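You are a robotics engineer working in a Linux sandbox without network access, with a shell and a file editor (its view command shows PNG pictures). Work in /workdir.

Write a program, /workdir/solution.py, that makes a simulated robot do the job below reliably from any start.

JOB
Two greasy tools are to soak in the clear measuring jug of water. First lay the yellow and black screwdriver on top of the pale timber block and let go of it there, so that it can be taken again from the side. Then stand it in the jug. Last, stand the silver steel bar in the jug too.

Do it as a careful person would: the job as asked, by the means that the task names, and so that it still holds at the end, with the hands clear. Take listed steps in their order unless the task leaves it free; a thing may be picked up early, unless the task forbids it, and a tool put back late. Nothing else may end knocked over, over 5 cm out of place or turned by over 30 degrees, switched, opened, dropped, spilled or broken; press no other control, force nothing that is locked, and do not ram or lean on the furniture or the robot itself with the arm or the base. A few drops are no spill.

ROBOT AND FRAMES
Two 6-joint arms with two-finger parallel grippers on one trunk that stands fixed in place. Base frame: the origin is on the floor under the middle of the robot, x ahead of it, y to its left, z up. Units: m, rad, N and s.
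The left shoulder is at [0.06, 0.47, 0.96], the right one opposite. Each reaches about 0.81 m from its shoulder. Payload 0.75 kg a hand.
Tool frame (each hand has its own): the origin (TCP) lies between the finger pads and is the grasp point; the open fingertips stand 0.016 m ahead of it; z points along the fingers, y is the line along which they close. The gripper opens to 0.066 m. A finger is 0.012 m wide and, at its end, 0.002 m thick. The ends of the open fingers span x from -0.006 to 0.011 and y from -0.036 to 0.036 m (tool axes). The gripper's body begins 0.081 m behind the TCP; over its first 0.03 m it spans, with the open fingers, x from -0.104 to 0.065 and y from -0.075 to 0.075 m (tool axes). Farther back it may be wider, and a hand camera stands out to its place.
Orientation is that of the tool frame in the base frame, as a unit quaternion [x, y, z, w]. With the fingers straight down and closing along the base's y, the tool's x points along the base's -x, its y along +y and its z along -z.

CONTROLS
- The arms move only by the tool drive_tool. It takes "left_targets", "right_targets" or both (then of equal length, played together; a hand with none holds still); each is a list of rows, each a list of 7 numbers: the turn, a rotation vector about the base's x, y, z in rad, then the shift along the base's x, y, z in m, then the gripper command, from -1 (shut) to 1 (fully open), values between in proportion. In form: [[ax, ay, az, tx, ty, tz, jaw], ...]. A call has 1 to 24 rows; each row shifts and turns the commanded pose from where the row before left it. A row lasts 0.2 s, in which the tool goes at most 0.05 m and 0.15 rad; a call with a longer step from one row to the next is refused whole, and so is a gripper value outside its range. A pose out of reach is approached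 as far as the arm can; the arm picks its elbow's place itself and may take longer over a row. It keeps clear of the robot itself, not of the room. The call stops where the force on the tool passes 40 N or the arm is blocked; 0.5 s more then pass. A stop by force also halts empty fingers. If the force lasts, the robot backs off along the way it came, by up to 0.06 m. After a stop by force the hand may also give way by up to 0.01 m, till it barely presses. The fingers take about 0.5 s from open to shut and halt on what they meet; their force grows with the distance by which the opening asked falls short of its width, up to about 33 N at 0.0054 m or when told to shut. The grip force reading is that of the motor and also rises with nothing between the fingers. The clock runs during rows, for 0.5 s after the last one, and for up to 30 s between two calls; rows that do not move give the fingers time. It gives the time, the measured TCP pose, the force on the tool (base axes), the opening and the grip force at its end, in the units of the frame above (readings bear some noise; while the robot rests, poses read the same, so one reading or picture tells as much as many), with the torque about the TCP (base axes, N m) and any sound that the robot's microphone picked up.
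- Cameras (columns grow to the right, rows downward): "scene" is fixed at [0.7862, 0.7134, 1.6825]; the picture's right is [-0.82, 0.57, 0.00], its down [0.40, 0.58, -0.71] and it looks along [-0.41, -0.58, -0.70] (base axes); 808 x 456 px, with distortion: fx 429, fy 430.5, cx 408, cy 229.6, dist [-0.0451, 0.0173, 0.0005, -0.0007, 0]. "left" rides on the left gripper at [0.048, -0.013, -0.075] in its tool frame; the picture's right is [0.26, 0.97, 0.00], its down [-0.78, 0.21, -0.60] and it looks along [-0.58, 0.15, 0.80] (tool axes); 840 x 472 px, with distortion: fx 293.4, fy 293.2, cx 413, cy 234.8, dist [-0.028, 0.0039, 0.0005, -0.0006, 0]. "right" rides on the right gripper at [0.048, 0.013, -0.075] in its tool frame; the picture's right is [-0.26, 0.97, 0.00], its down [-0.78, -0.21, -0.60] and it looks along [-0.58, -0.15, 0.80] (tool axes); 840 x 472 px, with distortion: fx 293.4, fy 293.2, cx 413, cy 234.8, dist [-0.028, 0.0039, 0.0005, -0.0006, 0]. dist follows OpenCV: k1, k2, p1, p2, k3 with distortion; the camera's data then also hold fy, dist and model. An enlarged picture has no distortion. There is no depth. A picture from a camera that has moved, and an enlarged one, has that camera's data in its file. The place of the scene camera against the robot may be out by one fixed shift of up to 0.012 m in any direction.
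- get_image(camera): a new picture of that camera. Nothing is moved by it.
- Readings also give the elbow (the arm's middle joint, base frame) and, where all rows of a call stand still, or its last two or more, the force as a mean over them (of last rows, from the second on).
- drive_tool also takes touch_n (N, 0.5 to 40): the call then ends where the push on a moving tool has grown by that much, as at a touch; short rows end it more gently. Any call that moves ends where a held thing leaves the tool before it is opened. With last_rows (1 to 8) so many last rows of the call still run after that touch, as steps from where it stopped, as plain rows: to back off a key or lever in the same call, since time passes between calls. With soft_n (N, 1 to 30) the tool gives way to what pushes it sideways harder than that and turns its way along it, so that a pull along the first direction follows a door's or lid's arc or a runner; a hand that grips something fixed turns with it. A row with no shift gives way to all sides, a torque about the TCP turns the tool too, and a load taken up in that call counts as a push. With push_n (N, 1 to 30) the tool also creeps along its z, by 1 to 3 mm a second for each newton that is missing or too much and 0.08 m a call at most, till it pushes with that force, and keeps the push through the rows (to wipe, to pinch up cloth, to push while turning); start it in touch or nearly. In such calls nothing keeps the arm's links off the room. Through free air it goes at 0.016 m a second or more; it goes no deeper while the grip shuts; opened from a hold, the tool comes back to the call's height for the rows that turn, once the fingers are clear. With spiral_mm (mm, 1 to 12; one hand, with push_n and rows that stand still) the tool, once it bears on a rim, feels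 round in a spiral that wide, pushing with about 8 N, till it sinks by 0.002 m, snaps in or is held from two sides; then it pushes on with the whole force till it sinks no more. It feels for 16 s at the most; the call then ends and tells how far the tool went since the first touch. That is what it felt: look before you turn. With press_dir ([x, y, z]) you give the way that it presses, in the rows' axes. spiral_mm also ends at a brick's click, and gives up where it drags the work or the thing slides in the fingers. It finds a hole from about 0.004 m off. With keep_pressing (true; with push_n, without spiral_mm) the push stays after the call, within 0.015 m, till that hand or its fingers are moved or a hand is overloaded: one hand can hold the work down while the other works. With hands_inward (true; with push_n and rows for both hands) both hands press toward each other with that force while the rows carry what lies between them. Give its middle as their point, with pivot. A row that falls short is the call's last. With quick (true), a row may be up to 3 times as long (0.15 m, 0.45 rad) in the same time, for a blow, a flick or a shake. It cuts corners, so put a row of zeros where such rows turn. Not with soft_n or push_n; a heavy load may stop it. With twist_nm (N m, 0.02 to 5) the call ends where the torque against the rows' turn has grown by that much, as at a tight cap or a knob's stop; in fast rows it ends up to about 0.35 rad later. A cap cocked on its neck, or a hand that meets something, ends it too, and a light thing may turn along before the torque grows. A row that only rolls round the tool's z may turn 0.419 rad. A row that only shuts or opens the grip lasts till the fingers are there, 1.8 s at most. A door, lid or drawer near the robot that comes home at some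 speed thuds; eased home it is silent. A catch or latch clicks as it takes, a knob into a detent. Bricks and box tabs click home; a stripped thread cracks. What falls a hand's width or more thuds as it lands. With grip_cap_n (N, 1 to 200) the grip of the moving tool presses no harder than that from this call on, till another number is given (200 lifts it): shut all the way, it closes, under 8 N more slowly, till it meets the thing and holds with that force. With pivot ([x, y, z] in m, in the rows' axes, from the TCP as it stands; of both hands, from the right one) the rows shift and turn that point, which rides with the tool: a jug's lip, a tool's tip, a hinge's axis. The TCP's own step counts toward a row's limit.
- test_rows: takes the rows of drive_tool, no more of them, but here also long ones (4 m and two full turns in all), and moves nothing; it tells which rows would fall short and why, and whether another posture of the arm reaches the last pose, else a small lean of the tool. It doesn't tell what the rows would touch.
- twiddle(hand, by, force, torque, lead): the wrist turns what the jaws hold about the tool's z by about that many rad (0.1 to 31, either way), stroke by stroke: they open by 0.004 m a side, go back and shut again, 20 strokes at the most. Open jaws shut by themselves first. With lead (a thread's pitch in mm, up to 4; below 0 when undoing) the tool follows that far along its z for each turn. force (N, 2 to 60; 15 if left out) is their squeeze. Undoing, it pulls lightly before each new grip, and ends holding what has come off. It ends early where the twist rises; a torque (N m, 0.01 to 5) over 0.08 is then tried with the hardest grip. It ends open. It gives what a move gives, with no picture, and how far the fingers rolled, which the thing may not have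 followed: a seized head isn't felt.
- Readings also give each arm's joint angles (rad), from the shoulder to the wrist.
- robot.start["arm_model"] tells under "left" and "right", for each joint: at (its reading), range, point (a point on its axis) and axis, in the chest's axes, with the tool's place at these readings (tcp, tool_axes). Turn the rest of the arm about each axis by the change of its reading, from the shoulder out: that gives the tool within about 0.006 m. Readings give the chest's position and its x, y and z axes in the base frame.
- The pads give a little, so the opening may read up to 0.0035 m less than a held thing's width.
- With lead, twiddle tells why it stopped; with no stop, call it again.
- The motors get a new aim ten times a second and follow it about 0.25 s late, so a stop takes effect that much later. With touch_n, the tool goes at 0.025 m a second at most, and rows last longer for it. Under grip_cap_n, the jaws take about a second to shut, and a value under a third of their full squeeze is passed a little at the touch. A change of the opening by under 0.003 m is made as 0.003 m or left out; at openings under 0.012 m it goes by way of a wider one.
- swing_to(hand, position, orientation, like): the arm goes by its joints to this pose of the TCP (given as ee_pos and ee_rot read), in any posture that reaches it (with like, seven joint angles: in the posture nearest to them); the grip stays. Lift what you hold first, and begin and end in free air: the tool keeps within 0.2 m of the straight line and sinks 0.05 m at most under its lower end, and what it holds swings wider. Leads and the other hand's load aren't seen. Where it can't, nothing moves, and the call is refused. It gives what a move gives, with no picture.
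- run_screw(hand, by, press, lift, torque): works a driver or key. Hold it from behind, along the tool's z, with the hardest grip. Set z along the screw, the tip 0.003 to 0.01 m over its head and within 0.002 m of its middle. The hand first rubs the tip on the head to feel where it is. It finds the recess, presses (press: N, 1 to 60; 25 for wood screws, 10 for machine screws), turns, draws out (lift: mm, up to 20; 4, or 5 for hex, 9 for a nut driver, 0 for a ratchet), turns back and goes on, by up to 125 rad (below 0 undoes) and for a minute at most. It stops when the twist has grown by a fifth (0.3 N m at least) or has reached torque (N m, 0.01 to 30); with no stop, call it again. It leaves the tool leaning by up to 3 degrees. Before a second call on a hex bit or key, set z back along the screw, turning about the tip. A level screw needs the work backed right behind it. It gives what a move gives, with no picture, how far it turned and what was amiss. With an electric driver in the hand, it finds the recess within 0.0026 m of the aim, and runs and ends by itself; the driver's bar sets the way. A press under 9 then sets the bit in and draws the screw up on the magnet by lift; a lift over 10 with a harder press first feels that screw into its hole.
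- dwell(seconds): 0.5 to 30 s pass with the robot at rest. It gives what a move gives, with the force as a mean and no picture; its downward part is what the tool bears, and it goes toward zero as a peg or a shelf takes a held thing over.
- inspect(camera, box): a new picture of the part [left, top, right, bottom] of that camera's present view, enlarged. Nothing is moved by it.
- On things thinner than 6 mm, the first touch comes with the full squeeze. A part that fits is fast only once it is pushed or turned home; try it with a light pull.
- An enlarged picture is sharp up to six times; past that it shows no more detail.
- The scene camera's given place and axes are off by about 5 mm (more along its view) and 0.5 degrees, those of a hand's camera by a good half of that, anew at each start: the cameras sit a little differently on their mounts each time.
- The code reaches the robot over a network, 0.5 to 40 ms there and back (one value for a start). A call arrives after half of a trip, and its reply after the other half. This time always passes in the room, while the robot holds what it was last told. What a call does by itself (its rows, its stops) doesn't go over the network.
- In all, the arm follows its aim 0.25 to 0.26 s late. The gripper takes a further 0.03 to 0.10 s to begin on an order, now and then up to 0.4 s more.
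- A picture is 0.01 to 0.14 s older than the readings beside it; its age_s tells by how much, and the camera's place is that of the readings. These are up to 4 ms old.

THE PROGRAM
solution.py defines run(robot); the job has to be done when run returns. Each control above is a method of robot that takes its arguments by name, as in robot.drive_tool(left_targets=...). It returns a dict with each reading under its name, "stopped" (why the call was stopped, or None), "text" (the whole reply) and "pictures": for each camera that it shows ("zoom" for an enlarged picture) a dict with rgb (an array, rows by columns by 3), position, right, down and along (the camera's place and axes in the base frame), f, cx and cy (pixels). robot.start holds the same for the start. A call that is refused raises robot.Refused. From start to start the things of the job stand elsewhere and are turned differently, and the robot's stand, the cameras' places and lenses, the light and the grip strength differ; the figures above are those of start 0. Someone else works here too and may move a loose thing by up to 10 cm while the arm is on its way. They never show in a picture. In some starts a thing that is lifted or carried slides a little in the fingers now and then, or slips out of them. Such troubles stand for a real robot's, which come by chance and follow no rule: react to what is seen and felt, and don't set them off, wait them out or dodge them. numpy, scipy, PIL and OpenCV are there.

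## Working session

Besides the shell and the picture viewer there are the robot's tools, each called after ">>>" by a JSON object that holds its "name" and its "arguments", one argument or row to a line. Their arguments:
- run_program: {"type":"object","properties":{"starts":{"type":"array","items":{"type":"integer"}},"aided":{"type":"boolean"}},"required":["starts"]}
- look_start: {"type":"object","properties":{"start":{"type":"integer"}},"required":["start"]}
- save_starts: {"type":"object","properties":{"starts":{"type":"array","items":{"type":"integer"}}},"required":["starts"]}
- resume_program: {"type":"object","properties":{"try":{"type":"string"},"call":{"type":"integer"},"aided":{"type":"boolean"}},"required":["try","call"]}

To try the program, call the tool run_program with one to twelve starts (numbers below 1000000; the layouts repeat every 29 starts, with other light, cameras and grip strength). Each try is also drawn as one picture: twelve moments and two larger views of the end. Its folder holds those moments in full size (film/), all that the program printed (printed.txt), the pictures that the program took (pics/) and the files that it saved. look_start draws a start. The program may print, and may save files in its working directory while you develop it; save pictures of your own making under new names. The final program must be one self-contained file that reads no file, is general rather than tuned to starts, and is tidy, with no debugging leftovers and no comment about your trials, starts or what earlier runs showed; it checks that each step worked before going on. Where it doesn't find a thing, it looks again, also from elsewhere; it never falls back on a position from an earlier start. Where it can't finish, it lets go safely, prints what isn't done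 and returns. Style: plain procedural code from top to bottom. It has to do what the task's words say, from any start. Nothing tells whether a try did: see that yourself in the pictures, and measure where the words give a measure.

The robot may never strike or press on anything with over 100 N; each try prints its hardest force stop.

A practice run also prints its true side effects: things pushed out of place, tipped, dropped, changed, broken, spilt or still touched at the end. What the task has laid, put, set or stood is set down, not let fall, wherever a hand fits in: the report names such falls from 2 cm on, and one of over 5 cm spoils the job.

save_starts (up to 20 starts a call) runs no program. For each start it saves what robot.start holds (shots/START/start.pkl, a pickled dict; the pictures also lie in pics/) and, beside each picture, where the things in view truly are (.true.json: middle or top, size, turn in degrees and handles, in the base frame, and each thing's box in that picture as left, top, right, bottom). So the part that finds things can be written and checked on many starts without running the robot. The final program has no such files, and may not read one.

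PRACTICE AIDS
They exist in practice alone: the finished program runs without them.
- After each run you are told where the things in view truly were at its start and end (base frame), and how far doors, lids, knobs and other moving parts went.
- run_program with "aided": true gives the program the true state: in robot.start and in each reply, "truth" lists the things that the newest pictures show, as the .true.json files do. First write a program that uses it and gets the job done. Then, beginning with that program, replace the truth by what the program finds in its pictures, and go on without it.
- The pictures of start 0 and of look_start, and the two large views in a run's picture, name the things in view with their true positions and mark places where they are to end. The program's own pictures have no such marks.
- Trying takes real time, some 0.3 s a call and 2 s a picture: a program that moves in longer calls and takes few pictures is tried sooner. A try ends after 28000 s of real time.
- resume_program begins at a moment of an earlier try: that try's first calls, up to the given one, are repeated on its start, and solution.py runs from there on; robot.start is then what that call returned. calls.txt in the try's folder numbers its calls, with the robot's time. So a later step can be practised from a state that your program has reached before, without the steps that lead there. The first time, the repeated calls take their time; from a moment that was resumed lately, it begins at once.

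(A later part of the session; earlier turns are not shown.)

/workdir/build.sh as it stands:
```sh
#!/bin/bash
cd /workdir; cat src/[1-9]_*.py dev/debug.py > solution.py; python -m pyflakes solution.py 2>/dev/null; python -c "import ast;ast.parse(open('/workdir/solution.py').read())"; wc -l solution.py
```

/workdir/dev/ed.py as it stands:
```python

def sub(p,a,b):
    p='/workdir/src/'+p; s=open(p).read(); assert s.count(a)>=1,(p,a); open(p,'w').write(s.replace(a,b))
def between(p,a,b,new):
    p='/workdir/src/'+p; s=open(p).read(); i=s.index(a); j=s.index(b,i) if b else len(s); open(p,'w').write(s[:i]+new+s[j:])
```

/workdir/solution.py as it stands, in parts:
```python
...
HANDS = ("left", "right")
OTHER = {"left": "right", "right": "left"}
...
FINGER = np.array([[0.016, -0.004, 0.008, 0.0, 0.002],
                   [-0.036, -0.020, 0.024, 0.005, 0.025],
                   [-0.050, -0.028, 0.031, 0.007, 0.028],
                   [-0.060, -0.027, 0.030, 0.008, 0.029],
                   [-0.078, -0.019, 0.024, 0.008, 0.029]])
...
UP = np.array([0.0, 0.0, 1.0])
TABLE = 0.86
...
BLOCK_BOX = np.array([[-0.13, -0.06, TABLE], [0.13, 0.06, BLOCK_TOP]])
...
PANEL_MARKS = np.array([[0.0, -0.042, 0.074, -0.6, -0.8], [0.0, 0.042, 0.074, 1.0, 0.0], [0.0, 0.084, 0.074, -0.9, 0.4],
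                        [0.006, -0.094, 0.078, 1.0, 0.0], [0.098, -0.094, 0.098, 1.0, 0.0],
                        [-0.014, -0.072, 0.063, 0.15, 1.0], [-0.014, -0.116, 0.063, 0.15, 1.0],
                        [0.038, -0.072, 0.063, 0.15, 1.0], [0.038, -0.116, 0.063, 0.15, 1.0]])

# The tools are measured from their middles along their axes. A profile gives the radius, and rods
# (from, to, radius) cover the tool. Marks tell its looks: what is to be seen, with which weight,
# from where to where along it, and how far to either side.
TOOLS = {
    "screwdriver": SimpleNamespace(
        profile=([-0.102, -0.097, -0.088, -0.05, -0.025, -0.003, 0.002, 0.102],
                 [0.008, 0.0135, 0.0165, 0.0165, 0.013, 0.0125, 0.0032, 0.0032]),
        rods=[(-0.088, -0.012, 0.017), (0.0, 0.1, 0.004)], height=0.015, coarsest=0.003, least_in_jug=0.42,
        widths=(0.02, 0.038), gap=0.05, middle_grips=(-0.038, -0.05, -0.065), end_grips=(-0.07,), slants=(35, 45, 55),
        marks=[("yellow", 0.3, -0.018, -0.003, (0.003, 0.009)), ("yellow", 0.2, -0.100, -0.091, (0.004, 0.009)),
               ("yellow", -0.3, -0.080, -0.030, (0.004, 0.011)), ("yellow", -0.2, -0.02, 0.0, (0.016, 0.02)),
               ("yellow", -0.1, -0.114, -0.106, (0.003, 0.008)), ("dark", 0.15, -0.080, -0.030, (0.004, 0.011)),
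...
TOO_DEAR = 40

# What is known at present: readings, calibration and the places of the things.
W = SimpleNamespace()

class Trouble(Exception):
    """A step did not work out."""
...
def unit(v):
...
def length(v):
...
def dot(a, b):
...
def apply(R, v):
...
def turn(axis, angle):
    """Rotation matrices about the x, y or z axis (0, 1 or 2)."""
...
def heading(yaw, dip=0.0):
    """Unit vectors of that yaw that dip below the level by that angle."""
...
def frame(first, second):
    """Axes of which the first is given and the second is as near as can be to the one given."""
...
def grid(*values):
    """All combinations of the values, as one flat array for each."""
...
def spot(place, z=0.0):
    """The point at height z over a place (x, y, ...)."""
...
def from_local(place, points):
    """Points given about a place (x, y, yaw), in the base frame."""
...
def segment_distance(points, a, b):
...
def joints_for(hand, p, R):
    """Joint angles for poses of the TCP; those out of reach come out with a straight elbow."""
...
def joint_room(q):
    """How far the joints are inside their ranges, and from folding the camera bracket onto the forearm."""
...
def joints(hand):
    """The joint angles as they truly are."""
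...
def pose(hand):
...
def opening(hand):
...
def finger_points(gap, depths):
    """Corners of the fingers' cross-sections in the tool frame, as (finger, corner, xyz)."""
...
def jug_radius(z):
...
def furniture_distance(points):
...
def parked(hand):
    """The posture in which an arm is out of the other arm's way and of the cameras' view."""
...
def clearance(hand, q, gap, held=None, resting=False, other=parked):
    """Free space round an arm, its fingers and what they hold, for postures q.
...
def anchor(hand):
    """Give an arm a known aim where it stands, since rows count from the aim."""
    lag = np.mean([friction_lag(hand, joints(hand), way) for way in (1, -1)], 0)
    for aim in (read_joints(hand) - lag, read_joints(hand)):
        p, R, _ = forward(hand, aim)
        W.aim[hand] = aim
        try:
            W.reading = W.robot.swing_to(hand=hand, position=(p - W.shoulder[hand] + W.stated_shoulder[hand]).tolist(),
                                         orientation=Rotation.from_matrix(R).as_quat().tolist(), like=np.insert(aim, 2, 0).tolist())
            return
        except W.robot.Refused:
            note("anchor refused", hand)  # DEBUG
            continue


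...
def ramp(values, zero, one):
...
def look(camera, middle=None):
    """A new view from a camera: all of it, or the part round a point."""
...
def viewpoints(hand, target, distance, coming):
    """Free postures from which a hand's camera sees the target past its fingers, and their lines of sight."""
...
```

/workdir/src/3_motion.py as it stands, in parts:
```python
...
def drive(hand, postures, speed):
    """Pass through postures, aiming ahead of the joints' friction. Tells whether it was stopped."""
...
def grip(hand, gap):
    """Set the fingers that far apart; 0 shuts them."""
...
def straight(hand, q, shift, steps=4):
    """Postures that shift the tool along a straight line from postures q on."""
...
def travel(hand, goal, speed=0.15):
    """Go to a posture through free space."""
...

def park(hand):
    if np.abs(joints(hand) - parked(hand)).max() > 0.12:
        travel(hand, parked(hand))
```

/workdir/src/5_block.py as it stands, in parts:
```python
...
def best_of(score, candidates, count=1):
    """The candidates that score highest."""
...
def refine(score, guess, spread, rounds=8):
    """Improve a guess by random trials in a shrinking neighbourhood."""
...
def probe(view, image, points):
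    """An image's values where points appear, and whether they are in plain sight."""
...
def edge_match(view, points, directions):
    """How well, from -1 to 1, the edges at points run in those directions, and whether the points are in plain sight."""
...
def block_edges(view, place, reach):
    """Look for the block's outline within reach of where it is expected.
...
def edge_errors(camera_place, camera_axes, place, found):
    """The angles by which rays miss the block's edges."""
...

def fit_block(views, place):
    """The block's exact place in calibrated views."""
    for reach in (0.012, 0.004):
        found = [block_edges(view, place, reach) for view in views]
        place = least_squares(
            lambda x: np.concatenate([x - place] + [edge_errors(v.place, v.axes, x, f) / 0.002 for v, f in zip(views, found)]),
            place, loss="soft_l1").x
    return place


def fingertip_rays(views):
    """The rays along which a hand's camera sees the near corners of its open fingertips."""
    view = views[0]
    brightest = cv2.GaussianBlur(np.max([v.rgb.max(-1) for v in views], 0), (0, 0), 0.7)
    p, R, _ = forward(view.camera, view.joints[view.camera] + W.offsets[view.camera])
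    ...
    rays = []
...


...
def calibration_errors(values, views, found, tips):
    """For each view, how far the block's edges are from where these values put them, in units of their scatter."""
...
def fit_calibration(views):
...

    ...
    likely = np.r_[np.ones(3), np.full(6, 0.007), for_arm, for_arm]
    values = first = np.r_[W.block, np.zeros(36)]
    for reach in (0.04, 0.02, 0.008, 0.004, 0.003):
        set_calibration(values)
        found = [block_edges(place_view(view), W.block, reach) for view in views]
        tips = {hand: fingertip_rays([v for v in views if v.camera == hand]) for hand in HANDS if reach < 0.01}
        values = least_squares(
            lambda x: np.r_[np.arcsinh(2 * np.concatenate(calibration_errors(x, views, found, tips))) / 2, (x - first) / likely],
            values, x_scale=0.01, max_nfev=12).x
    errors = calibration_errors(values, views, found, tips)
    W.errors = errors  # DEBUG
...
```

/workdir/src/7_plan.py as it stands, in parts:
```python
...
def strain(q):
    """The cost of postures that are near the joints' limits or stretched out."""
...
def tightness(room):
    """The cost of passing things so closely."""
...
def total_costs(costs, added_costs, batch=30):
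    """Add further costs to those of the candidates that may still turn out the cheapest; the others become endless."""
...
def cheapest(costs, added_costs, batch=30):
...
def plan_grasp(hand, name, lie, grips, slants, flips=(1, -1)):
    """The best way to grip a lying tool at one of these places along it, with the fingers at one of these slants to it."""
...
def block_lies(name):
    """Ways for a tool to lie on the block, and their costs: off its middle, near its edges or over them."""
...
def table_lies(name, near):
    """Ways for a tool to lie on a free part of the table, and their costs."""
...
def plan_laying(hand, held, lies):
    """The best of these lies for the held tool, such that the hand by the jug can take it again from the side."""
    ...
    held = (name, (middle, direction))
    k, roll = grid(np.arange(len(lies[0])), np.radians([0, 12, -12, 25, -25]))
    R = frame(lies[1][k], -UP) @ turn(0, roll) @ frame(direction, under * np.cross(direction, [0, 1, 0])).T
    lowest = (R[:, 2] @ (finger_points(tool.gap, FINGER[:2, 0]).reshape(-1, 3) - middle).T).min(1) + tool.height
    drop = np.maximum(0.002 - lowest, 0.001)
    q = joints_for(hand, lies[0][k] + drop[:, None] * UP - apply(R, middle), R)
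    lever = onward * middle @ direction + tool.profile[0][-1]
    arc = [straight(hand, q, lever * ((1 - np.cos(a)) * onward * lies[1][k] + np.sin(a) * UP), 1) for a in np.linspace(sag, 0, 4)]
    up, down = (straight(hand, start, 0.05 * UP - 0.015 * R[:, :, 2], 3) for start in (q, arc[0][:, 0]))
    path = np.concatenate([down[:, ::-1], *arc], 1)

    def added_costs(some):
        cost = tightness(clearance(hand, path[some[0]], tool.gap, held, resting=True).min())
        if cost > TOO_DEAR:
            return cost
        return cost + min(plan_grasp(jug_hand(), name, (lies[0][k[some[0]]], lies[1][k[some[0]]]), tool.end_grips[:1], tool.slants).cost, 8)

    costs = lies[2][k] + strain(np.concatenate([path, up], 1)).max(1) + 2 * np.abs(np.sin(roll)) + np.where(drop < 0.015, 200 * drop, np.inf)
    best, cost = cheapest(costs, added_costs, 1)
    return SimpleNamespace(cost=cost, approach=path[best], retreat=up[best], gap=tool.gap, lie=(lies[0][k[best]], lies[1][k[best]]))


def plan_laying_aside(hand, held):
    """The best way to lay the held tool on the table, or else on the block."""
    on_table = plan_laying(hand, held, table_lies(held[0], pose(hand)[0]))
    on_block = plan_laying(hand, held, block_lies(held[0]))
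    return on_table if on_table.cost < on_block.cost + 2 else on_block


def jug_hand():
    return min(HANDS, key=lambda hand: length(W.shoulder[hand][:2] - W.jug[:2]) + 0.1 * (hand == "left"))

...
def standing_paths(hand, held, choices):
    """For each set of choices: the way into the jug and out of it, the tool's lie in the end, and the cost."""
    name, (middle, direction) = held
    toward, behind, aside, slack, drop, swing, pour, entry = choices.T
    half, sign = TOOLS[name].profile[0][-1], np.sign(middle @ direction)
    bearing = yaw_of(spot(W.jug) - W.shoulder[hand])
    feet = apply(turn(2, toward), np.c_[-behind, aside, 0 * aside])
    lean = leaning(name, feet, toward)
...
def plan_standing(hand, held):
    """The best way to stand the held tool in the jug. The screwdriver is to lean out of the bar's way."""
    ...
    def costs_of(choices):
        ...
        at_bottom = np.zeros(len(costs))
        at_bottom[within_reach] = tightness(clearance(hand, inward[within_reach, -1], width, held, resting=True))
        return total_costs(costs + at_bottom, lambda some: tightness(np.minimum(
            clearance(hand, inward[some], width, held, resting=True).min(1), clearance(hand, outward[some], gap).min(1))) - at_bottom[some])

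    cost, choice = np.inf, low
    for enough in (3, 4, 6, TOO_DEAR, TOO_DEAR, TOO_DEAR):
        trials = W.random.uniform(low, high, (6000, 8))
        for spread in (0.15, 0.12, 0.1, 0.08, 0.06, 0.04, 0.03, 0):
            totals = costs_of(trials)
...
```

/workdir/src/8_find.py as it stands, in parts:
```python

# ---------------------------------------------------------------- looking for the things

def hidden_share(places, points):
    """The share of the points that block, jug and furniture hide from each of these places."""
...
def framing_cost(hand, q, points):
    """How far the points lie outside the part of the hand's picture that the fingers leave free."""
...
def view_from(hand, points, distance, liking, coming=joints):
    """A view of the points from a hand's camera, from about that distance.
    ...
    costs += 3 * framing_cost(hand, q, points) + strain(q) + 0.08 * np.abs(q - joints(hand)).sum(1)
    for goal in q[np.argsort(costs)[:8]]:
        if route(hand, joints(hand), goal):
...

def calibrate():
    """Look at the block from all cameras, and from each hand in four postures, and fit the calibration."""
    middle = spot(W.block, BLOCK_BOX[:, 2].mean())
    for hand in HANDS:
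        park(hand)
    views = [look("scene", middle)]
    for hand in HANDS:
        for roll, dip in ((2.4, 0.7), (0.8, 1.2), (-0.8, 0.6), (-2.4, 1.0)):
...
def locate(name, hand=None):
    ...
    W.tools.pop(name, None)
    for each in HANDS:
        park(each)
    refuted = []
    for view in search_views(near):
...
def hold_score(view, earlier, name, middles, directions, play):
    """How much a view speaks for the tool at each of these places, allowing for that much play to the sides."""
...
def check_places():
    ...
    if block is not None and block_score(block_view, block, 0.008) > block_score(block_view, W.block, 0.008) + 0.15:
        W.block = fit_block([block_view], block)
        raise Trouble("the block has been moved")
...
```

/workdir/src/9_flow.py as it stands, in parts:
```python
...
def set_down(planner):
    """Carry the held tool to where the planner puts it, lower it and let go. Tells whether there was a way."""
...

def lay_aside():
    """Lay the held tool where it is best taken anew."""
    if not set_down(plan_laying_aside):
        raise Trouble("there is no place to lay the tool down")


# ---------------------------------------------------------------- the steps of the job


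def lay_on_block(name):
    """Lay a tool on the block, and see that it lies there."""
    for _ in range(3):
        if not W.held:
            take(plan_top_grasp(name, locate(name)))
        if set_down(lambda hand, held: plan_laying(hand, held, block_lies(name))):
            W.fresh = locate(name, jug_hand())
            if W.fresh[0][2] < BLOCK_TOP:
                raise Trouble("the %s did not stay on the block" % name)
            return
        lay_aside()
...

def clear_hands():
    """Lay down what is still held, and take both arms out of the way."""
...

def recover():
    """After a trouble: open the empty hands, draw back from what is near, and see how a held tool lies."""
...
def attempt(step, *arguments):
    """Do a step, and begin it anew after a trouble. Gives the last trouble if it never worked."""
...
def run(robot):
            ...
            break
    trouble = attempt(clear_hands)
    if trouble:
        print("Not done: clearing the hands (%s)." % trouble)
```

View /workdir/pics/a.png

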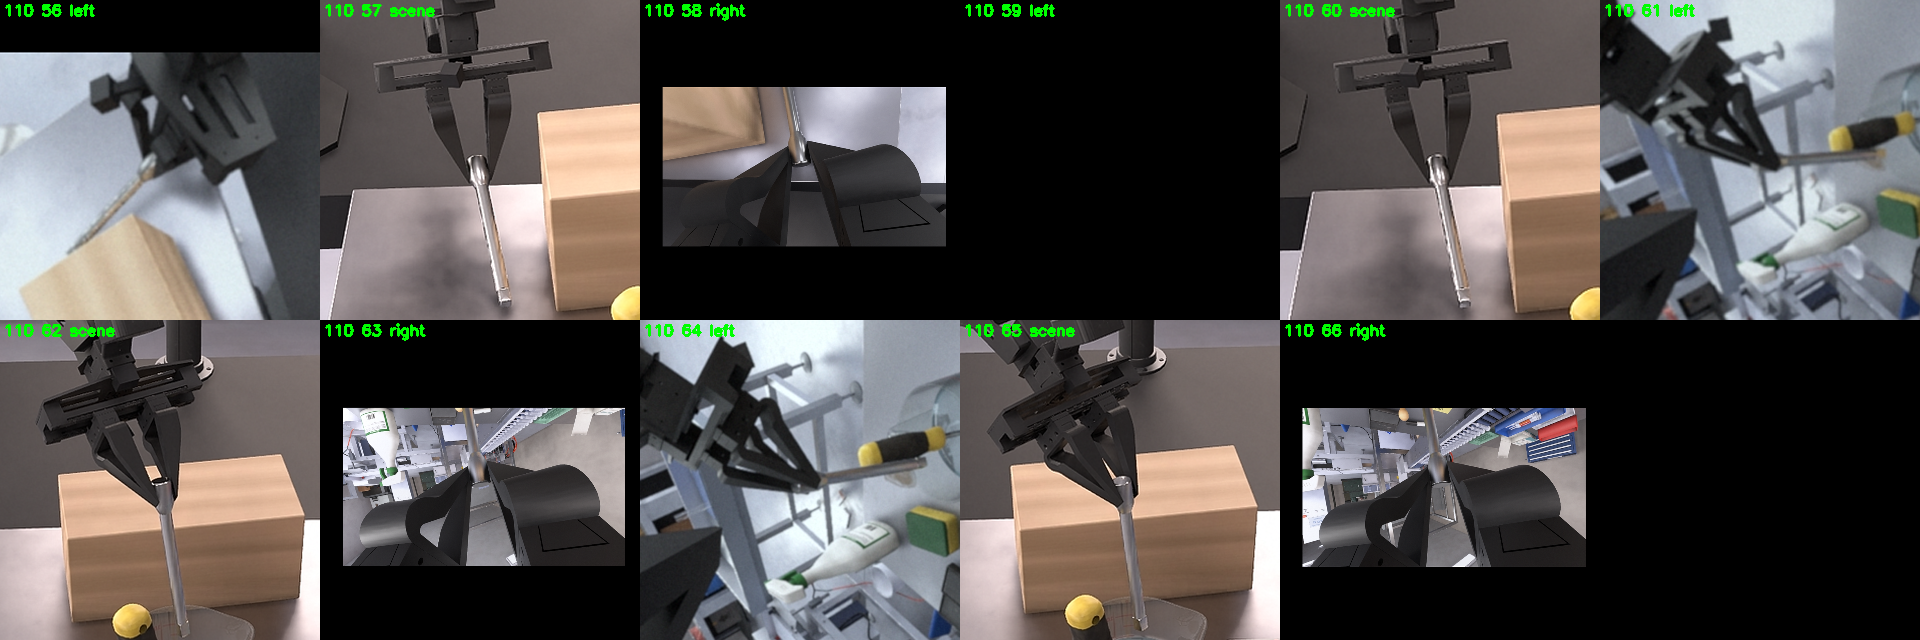

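```bash
cd /workdir/dev && cat > /tmp/e.py <<'EOF'
from ed import *
between('7_plan.py','def plan_laying_aside(','def jug_hand','''def plan_laying_aside(hand, held):
    """The best way to lay the held tool on the table, or else on the block."""
    middles, directions, costs = block_lies(held[0])
    both = zip(table_lies(held[0], pose(hand)[0]), (middles, directions, costs + 2))
    return plan_laying(hand, held, [np.concatenate(pair) for pair in both])


''')
between('9_flow.py','def lay_aside():','# -------','''def lay_aside():
    """Lay a held tool where it is best taken anew."""
    if W.held and not set_down(plan_laying_aside):
        raise Trouble("there is no place to lay the tool down")


def let_go():
    """Lower a held tool straight down as far as there is room, and open the fingers there."""
    for hand, held in list(W.held.items()):
        down = straight(hand, joints(hand), (TABLE - pose(hand)[0][2]) * UP, 60)
        free = (joint_room(down) > 0) & (clearance(hand, down, opening(hand), held, other=joints) > 0)
        down = down[np.logical_and.accumulate(free)]
        drive(hand, down, 0.04)
        del W.held[hand]
        grip(hand, TOOLS[held[0]].gap)
        drive(hand, down[::-1], 0.05)


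''')
between('9_flow.py','def clear_hands():','def recover():','')
sub('9_flow.py','''    trouble = attempt(clear_hands)
''','''    if attempt(lay_aside):
        attempt(let_go)
    trouble = attempt(park, *HANDS)
''')
between('3_motion.py','def park(hand):',None,'''def park(*hands):
    for hand in hands:
        if np.abs(joints(hand) - parked(hand)).max() > 0.12:
            travel(hand, parked(hand))
''')
sub('8_find.py','''    for hand in HANDS:
        park(hand)
    views = [look("scene", middle)]
''','''    park(*HANDS)
    views = [look("scene", middle)]
''')
sub('8_find.py','''    for each in HANDS:
        park(each)
''','''    park(*HANDS)
''')
EOF
PYTHONPATH=. python /tmp/e.py; cd ..; cat > final.sh <<'EOF'
#!/bin/bash
cd /workdir; cat src/[1-9]_*.py | grep -v '# DEBUG$' | cat -s | python -c "
import sys,re
s=sys.stdin.read()
s=re.sub(r'\n\n(def |class |# -----)',r'\n\n\n\1',s)
open('solution.py','w').write(s)"
python -m pyflakes solution.py; wc -l solution.py
EOF
chmod +x final.sh; ./final.sh; awk 'length>120{print FILENAME": "FNR": "length}' solution.py | wc -l; awk 'length>120{print}' solution.py; python - <<'EOF'
import ast,re
s=open('/workdir/solution.py').read(); t=ast.parse(s)
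names=[n.name for n in t.body if isinstance(n,(ast.FunctionDef,ast.ClassDef))]+[x.id for n in t.body if isinstance(n,ast.Assign) for x in ast.walk(n.targets[0]) if isinstance(x,ast.Name)]
used=[n.id for n in ast.walk(t) if isinstance(n,ast.Name) and isinstance(n.ctx,ast.Load)]
print('unused',[n for n in names if n not in used])
print(sorted(set(re.findall(r'W\.(\w+)',s))))
EOF
```

```text
1700 solution.py
35
        widths=(0.007, 0.022), gap=0.034, middle_grips=(-0.008, -0.028, 0.012), end_grips=(-0.061,), slants=(50, 42, 58),
            distance = np.minimum(distance, segment_distance(points, middle + a * direction, middle + b * direction) - radius)
                                         orientation=Rotation.from_matrix(R).as_quat().tolist(), like=np.insert(aim, 2, 0).tolist())
    view.wood = np.maximum(ramp(warmth, 0.1, 0.25) * ramp(green, 0.55, 0.4) * ramp(red, 0.5, 0.35) * ramp(red, -0.08, 0.0),
    tensor = cv2.GaussianBlur(np.stack([dot(gy, gy) - dot(gx, gx), -2 * dot(gx, gy), dot(gx, gx) + dot(gy, gy)], -1), (0, 0), 1.2)
    """How well, from -1 to 1, the edges at points run in those directions, and whether the points are in plain sight."""
    wooden = probe(view, view.wood, np.c_[x, y, 0 * x + TABLE + 0.06][:, None] + 0.02 * heading(np.arange(6)))[0].mean(1) > 0.6
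            lambda x: np.concatenate([x - place] + [edge_errors(v.place, v.axes, x, f) / 0.002 for v, f in zip(views, found)]),
            lambda x: np.r_[np.arcsinh(2 * np.concatenate(calibration_errors(x, views, found, tips))) / 2, (x - first) / likely],
        matches.append(seen * ramp(dot(unit(tint), unit(PANEL_MARKS[:, 3:])), 0.75, 0.92) * ramp(length(tint), 0.2, 0.5))
    parts.append(edge_match(view, axis + z[:, None] * UP + (jug_radius(z)[:, None] + 0.001) * outward, UP + 0.055 * outward))
    """How much, from 0 to 1, points have changed between two views from one place, and whether they are in plain sight."""
    lines = [middles[..., None, :] + np.c_[s, sign * offset] @ axes for offset in (0.2 * radius, 0.7 * radius, radius + 0.005)]
        points = points[(furniture_distance(points) > 0) & (np.min([length(points - W.shoulder[h]) for h in HANDS], 0) < 0.68)]
    """The best match, in the two views that show it best, for the screwdriver leaning in the jug: its score and its lie."""
    best = best_of(score, np.array([refine(score, guess, np.array([0.003, 0.003, 0.04, 0.025]), 5) for guess in guesses]))[0]
    """The best match for the bar's upper part among what is new in the jug, the screwdriver aside: its score and its lie."""
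    """The best way to grip a lying tool at one of these places along it, with the fingers at one of these slants to it."""
    costs = 10 * np.hypot(x, y) + ramp(inside, np.array([0.05, 0.02, 0.02]), np.array([0.02, -0.02, -0.03])) @ [3, 1, 1.5]
    arc = [straight(hand, q, lever * ((1 - np.cos(a)) * onward * lies[1][k] + np.sin(a) * UP), 1) for a in np.linspace(sag, 0, 4)]
        return cost + min(plan_grasp(jug_hand(), name, (lies[0][k[some[0]]], lies[1][k[some[0]]]), tool.end_grips[:1], tool.slants).cost, 8)
    costs = lies[2][k] + strain(np.concatenate([path, up], 1)).max(1) + 2 * np.abs(np.sin(roll)) + np.where(drop < 0.015, 200 * drop, np.inf)
    return SimpleNamespace(cost=cost, approach=path[best], retreat=up[best], gap=tool.gap, lie=(lies[0][k[best]], lies[1][k[best]]))
    inward = joints_for(hand, low[:, None] + out[:, None] * (high - low)[:, None] - apply(tilted, middle + sign * half * direction), tilted)
    outward = np.concatenate([inward[:, -1:], aside_path, straight(hand, aside_path[:, 0], 0.015 * UP - 0.075 * R[:, :, 2])], 1)
            clearance(hand, inward[some], width, held, resting=True).min(1), clearance(hand, outward[some], gap).min(1))) - at_bottom[some])
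    k, cost = cheapest(np.array(costs), lambda some: max(plan_standing(plans[some[0]].hand, plans[some[0]].held).cost - 0.8, 0), 1)
    found = [viewpoints(hand, points[0], distance + more, coming) + (more,) for more in (0, 0.05, 0.1, 0.17, 0.25, 0.35, 0.5, 0.65)]
    costs = np.concatenate([6 * more + 5 * hidden_share(points[0] - (distance + more) * sight, points) - liking(postures, sight)
    """Views of the workplace, one after another: from the scene camera, then from the hands onto what is about that far ahead."""
    for more, y, dip in ((0, 0.1, 1.0), (0, -0.1, 1.0), (0, 0.3, 1.2), (0, -0.3, 1.2), (0.1, 0.05, 0.7), (-0.1, -0.05, 0.7)):
            views.append(view_from(hand, middle[None], 0.36, lambda q, sight: -np.abs(q[:, 5] - roll) - 0.5 * np.abs(q[:, 3])
            views.append(view_from(hand, middle[None], 0.26, lambda _, sight: 2.5 * length(np.cross(sight, lean)) - 3 * sight[:, 2]))
    return [view_from(OTHER[hand], points, 0.42, lambda _, sight: 3 * np.abs(sight @ R[:, 1]) - 2 * sight[:, 2], lambda _: q),
        scores = scores + weights * hold_score(view, earlier, name, p + middles, directions, 0.0024 if view.camera == hand else 0.006)
unused ['run']
['__dict__', 'aim', 'block', 'cast', 'fixes', 'fresh', 'gap', 'held', 'jug', 'jug_views', 'last_seen', 'missed', 'mount', 'offsets', 'panel', 'random', 'reading', 'robot', 'shoulder', 'stated_shoulder', 'tools', 'trim', 'way', 'whole']
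python3.13: No module named pyflakes
```

```bash
cd /workdir/dev && cat > /tmp/e.py <<'EOF'
from ed import *
import glob,os
def rep(a,b):
    hits=[f for f in glob.glob('/workdir/src/[1-9]_*.py') if a in open(f).read()]
    assert len(hits)==1,(a,hits); sub(os.path.basename(hits[0]),a,b)
rep('''        widths=(0.02, 0.038), gap=0.05, middle_grips=(-0.038, -0.05, -0.065), end_grips=(-0.07,), slants=(35, 45, 55),
''','''        widths=(0.02, 0.038), gap=0.05,
        middle_grips=(-0.038, -0.05, -0.065), end_grips=(-0.07,), slants=(35, 45, 55),
''')
rep('''        widths=(0.007, 0.022), gap=0.034, middle_grips''','''        widths=(0.007, 0.022), gap=0.034,
        middle_grips''')
rep('''# The tools are measured from their middles along their axes. A profile gives the radius, and rods
# (from, to, radius) cover the tool. Marks tell its looks: what is to be seen, with which weight,
# from where to where along it, and how far to either side.
''','''# The tools are measured from their middles along their axes.
#   profile, rods     the radius along the tool, and rods (from, to, radius) that cover it
#   height            of its axis as it lies
#   coarsest          the largest pixel at which it is looked for
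#   least_in_jug      the score from which it counts as seen in the jug
#   widths, gap       the openings that the fingers may read on it, and their opening as they go round it
#   grips, slants     where it may be gripped, and the fingers' angles to it for a grip from the side
#   marks             its looks: what is to be seen, with which weight, from where to where, how far to either side
''')
rep('''# What is known at present: readings, calibration and the places of the things.
''','''# What is known at present.
#   robot, reading, random      the robot, its last reply, and the source of trial values for fits and plans
#   aim, way, trim, gap         for each arm: the joints' aims, last directions and corrections, and the opening asked
#   stated_shoulder, mount      the places of the shoulders and the cameras as the robot gives them
#   shoulder, offsets, fixes    the calibration of the shoulders, the joints and the cameras
#   whole, cast                 for each camera: its whole view, and its colour cast
#   block, jug, panel           their places (x, y, yaw)
#   tools, last_seen            the lies (middle, direction) of the tools that are not held, and where to look first
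#   held                        for a hand that holds a tool: its name and its lie in the tool frame
#   fresh                       a lie that has just been measured
#   missed                      places at which a tool did not show before a grip, with its scores there
#   jug_views                   views of the jug before the bar is in it
''')
rep('''            distance = np.minimum(distance, segment_distance(points, middle + a * direction, middle + b * direction) - radius)
''','''            to_axis = segment_distance(points, middle + a * direction, middle + b * direction)
            distance = np.minimum(distance, to_axis - radius)
''')
rep('''        W.aim[hand] = aim
        try:
            W.reading = W.robot.swing_to(hand=hand, position=(p - W.shoulder[hand] + W.stated_shoulder[hand]).tolist(),
                                         orientation=Rotation.from_matrix(R).as_quat().tolist(), like=np.insert(aim, 2, 0).tolist())
''','''        W.aim[hand] = aim
        try:
            W.reading = W.robot.swing_to(hand=hand, position=(p - W.shoulder[hand] + W.stated_shoulder[hand]).tolist(),
                                         orientation=Rotation.from_matrix(R).as_quat().tolist(),
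                                         like=np.insert(aim, 2, 0).tolist())
''')
rep('''    view.wood = np.maximum(ramp(warmth, 0.1, 0.25) * ramp(green, 0.55, 0.4) * ramp(red, 0.5, 0.35) * ramp(red, -0.08, 0.0),
                           0.5 * ramp(view.light[..., 1], 0.98, 1.0))
''','''    pale = ramp(green, 0.55, 0.4) * ramp(red, 0.5, 0.35) * ramp(red, -0.08, 0.0)
    view.wood = np.maximum(ramp(warmth, 0.1, 0.25) * pale, 0.5 * ramp(view.light[..., 1], 0.98, 1.0))
''')
rep('''    tensor = cv2.GaussianBlur(np.stack([dot(gy, gy) - dot(gx, gx), -2 * dot(gx, gy), dot(gx, gx) + dot(gy, gy)], -1), (0, 0), 1.2)
''','''    xx, xy, yy = dot(gx, gx), dot(gx, gy), dot(gy, gy)
    tensor = cv2.GaussianBlur(np.stack([yy - xx, -2 * xy, xx + yy], -1), (0, 0), 1.2)
''')
rep('run in those directions, and whether the points are in plain sight."""','run in those directions, and whether they are in sight."""')
rep('''    wooden = probe(view, view.wood, np.c_[x, y, 0 * x + TABLE + 0.06][:, None] + 0.02 * heading(np.arange(6)))[0].mean(1) > 0.6
''','''    middles = spot(np.c_[x, y], BLOCK_BOX[:, 2].mean())
    wooden = probe(view, view.wood, middles[:, None] + 0.02 * heading(np.arange(6)))[0].mean(1) > 0.6
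''')
between('5_block.py','def fit_block(','def fingertip_rays','''def fit_block(view, place):
    """The block's exact place in a calibrated view."""
    for reach in (0.012, 0.004):
        found = block_edges(view, place, reach)
        place = least_squares(lambda x: np.r_[x - place, edge_errors(view.place, view.axes, x, found) / 0.002],
                              place, loss="soft_l1").x
    return place


''')
rep('fit_block([block_view], block)','fit_block(block_view, block)')
rep('''    values = first = np.r_[W.block, np.zeros(36)]
''','''    values = first = np.r_[W.block, np.zeros(36)]

    def misfit(x, found, tips):
        softened = np.arcsinh(2 * np.concatenate(calibration_errors(x, views, found, tips))) / 2
        return np.r_[softened, (x - first) / likely]

''')
rep('''        values = least_squares(
            lambda x: np.r_[np.arcsinh(2 * np.concatenate(calibration_errors(x, views, found, tips))) / 2, (x - first) / likely],
            values, x_scale=0.01, max_nfev=12).x
''','''        values = least_squares(misfit, values, args=(found, tips), x_scale=0.01, max_nfev=12).x
''')
rep('''        matches.append(seen * ramp(dot(unit(tint), unit(PANEL_MARKS[:, 3:])), 0.75, 0.92) * ramp(length(tint), 0.2, 0.5))
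''','''        same_hue = ramp(dot(unit(tint), unit(PANEL_MARKS[:, 3:])), 0.75, 0.92)
        matches.append(seen * same_hue * ramp(length(tint), 0.2, 0.5))
''')
rep('''    parts.append(edge_match(view, axis + z[:, None] * UP + (jug_radius(z)[:, None] + 0.001) * outward, UP + 0.055 * outward))
''','''    sides = axis + z[:, None] * UP + (jug_radius(z)[:, None] + 0.001) * outward
    parts.append(edge_match(view, sides, UP + 0.055 * outward))
''')
rep('between two views from one place, and whether they are in plain sight."""','between two views from one place, and whether they show."""')
rep('''    lines = [middles[..., None, :] + np.c_[s, sign * offset] @ axes for offset in (0.2 * radius, 0.7 * radius, radius + 0.005)]
''','''    lines = [middles[..., None, :] + np.c_[s, sign * offset] @ axes
             for offset in (0.2 * radius, 0.7 * radius, radius + 0.005)]
''')
rep('''        points = points[(furniture_distance(points) > 0) & (np.min([length(points - W.shoulder[h]) for h in HANDS], 0) < 0.68)]
''','''        reach = np.min([length(points - W.shoulder[hand]) for hand in HANDS], 0)
        points = points[(furniture_distance(points) > 0) & (reach < 0.68)]
''')
rep('"""The best match, in the two views that show it best, for the screwdriver leaning in the jug: its score and its lie."""','"""The best match in any two of the views for the screwdriver leaning in the jug: its score and its lie."""')
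rep('''    best = best_of(score, np.array([refine(score, guess, np.array([0.003, 0.003, 0.04, 0.025]), 5) for guess in guesses]))[0]
''','''    matches = [refine(score, guess, np.array([0.003, 0.003, 0.04, 0.025]), 5) for guess in guesses]
    best = best_of(score, np.array(matches))[0]
''')
rep('''"""The best match for the bar's upper part among what is new in the jug, the screwdriver aside: its score and its lie."""''','''"""The best match for the bar's top among what is new in the jug, the screwdriver aside: its score and its lie."""''')
rep('"""The best way to grip a lying tool at one of these places along it, with the fingers at one of these slants to it."""','"""The best way to grip a lying tool at one of these places along it, with the fingers at one of these slants."""')
rep('''    costs = 10 * np.hypot(x, y) + ramp(inside, np.array([0.05, 0.02, 0.02]), np.array([0.02, -0.02, -0.03])) @ [3, 1, 1.5]
    return from_local(W.block, middles), heading(yaw + W.block[2]), costs
''','''    near_edge = ramp(inside, np.array([0.05, 0.02, 0.02]), np.array([0.02, -0.02, -0.03]))
    return from_local(W.block, middles), heading(yaw + W.block[2]), 10 * np.hypot(x, y) + near_edge @ [3, 1, 1.5]
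''')
between('7_plan.py','    k, roll = grid(np.arange(len(lies[0]))','def plan_laying_aside','''    k, roll = grid(np.arange(len(lies[0])), np.radians([0, 12, -12, 25, -25]))
    middles, directions, costs = (part[k] for part in lies)
    R = frame(directions, -UP) @ turn(0, roll) @ frame(direction, under * np.cross(direction, [0, 1, 0])).T
    lowest = (R[:, 2] @ (finger_points(tool.gap, FINGER[:2, 0]).reshape(-1, 3) - middle).T).min(1) + tool.height
    drop = np.maximum(0.002 - lowest, 0.001)
    q = joints_for(hand, middles + drop[:, None] * UP - apply(R, middle), R)
    lever = onward * middle @ direction + tool.profile[0][-1]
    arc = [straight(hand, q, lever * ((1 - np.cos(angle)) * onward * directions + np.sin(angle) * UP), 1)
           for angle in np.linspace(sag, 0, 4)]
    up, down = (straight(hand, start, 0.05 * UP - 0.015 * R[:, :, 2], 3) for start in (q, arc[0][:, 0]))
    path = np.concatenate([down[:, ::-1], *arc], 1)

    def added_costs(some):
        one = some[0]
        cost = tightness(clearance(hand, path[one], tool.gap, held, resting=True).min())
        if cost > TOO_DEAR:
            return cost
        again = plan_grasp(jug_hand(), name, (middles[one], directions[one]), tool.end_grips, tool.slants)
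        return cost + min(again.cost, 8)

    costs = (costs + strain(np.concatenate([path, up], 1)).max(1) + 2 * np.abs(np.sin(roll))
             + np.where(drop < 0.015, 200 * drop, np.inf))
    best, cost = cheapest(costs, added_costs, 1)
    return SimpleNamespace(cost=cost, approach=path[best], retreat=up[best], gap=tool.gap,
                           lie=(middles[best], directions[best]))


''')
rep('''    """For each set of choices: the way into the jug and out of it, the tool's lie in the end, and the cost."""
''','''    """For each set of choices: the way into the jug and out of it, the tool's lie in the end, and the cost.

    The choices are: the yaw toward which the tool is to lean, its foot's place behind and aside of the jug's middle,
    the angle and the height that it has yet to settle by, the hand's swing round it, and its tilt and place at entry.
    """
''')
rep('''    inward = joints_for(hand, low[:, None] + out[:, None] * (high - low)[:, None] - apply(tilted, middle + sign * half * direction), tilted)
''','''    foot_path = low[:, None] + out[:, None] * (high - low)[:, None]
    inward = joints_for(hand, foot_path - apply(tilted, middle + sign * half * direction), tilted)
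''')
rep('''    outward = np.concatenate([inward[:, -1:], aside_path, straight(hand, aside_path[:, 0], 0.015 * UP - 0.075 * R[:, :, 2])], 1)
''','''    away = straight(hand, aside_path[:, 0], 0.015 * UP - 0.075 * R[:, :, 2])
    outward = np.concatenate([inward[:, -1:], aside_path, away], 1)
''')
rep('''        at_bottom[within_reach] = tightness(clearance(hand, inward[within_reach, -1], width, held, resting=True))
        return total_costs(costs + at_bottom, lambda some: tightness(np.minimum(
            clearance(hand, inward[some], width, held, resting=True).min(1), clearance(hand, outward[some], gap).min(1))) - at_bottom[some])
''','''        at_bottom[within_reach] = tightness(clearance(hand, inward[within_reach, -1], width, held, resting=True))

        def on_the_way(some):
            going_in = clearance(hand, inward[some], width, held, resting=True).min(1)
            return tightness(np.minimum(going_in, clearance(hand, outward[some], gap).min(1))) - at_bottom[some]

        return total_costs(costs + at_bottom, on_the_way)
''')
rep('''    k, cost = cheapest(np.array(costs), lambda some: max(plan_standing(plans[some[0]].hand, plans[some[0]].held).cost - 0.8, 0), 1)
''','''
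    def standing_cost(some):
        return max(plan_standing(plans[some[0]].hand, plans[some[0]].held).cost - 0.8, 0)

    k, cost = cheapest(np.array(costs), standing_cost, 1)
''')
between('8_find.py','    found = [viewpoints(','    for goal in q[','''    found, costs = [], []
    for more in (0, 0.05, 0.1, 0.17, 0.25, 0.35, 0.5, 0.65):
        q, sight = viewpoints(hand, points[0], distance + more, coming)
        found.append(q)
        costs.append(6 * more + 5 * hidden_share(points[0] - (distance + more) * sight, points) - liking(q, sight))
    q, costs = np.concatenate(found), np.concatenate(costs)
    costs += 3 * framing_cost(hand, q, points) + strain(q) + 0.08 * np.abs(q - joints(hand)).sum(1)
''')
rep('"""Views of the workplace, one after another: from the scene camera, then from the hands onto what is about that far ahead."""','"""Views of what is about that far ahead, one after another: from the scene camera, then from the hands."""')
rep('(0, -0.3, 1.2), (0.1, 0.05, 0.7), (-0.1, -0.05, 0.7)):','(0, -0.3, 1.2),\n                         (0.1, 0.05, 0.7), (-0.1, -0.05, 0.7)):')
rep('''def calibrate():
''','''def calibration_view(hand, middle, roll, dip):
    """A view of a point from a hand's camera, with about that roll of the wrist and that dip."""
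    def liking(q, sight):
        return -np.abs(q[:, 5] - roll) - 0.5 * np.abs(q[:, 3]) - 2 * np.abs(np.arcsin(-sight[:, 2]) - dip)

    return view_from(hand, middle[None], 0.36, liking)


def calibrate():
''')
rep('''            views.append(view_from(hand, middle[None], 0.36, lambda q, sight: -np.abs(q[:, 5] - roll) - 0.5 * np.abs(q[:, 3])
                                   - 2 * np.abs(np.arcsin(-sight[:, 2]) - dip)))
''','''            views.append(calibration_view(hand, middle, roll, dip))
''')
rep('''0.26, lambda _, sight: 2.5 * length(''','''0.26,
                                   lambda _, sight: 2.5 * length(''')
rep('''    return [view_from(OTHER[hand], points, 0.42, lambda _, sight: 3 * np.abs(sight @ R[:, 1]) - 2 * sight[:, 2], lambda _: q),
            look("scene", points[0])]
''','''    beside = view_from(OTHER[hand], points, 0.42, lambda _, sight: 3 * np.abs(sight @ R[:, 1]) - 2 * sight[:, 2],
                       coming=lambda _: q)
    return [beside, look("scene", points[0])]
''')
rep('''        scores = scores + weights * hold_score(view, earlier, name, p + middles, directions, 0.0024 if view.camera == hand else 0.006)
''','''        play = 0.0024 if view.camera == hand else 0.006
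        scores = scores + weights * hold_score(view, earlier, name, p + middles, directions, play)
''')
EOF
PYTHONPATH=. python /tmp/e.py; cd ..; sed -i 's/python -m pyflakes solution.py; //' final.sh; ./final.sh; awk 'length>120{print}' solution.py; cat > dev/lint.py <<'EOF'
import ast,builtins,symtable,re
s=open('/workdir/solution.py').read(); top=symtable.symtable(s,'s','exec')
G={x.get_name() for x in top.get_symbols() if x.is_assigned() or x.is_imported()}|set(dir(builtins))
def walk(t):
    for x in t.get_symbols():
        if x.is_global() and x.get_name() not in G: print('undefined',t.get_name(),x.get_name())
    for c in t.get_children(): walk(c)
walk(top)
for f in ast.walk(ast.parse(s)):
    if isinstance(f,ast.FunctionDef):
        N=[n for n in ast.walk(f) if isinstance(n,ast.Name)]
        st={n.id for n in N if isinstance(n.ctx,ast.Store)}|{a.arg for a in f.args.args}; ld={n.id for n in N if isinstance(n.ctx,ast.Load)}
        if st-ld-{'_'}: print('unused',f.name,st-ld)
print(re.findall(r'.*(?:DEBUG|note\(|truth|open\(|pickle|print\().*',s))
EOF
python dev/lint.py; cd dev; python t_mem.py | cut -c1-80
```

```text
1762 solution.py
['            print("Not done: %s (%s)." % (", ".join(left[0] for left in steps[k:]), trouble))', '        print("Not done: clearing the hands (%s)." % trouble)']
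hold 0 0 margin 0.59 1.9556119437301462
hold 15 MB 7.0 s (np.float64(0.0), np.float64(0.0))
standing 70 MB 1.6 s 3.2705727045229964
view 4 MB 0.0 s 48
jug 8 MB 0.8 s [ 0.551 -0.137  3.24 ]
block 15 MB 0.5 s [0.334 0.044 1.646]
panel 2 MB 0.1 s [0.587 0.182 0.   ]
bar 29 MB 1.9 s 0.7426604143877028
driver 15 MB 0.6 s 0.5729227807954553
injug 4 MB 1.8 s 0.7459387189286718
barinjug 40 MB 0.4 s 0.22388537185532706
aside 10 MB 0.2 s 0.8407298405243083
view_from 4 MB 0.2 s None
view MB 20.706503 rss 286.936
```

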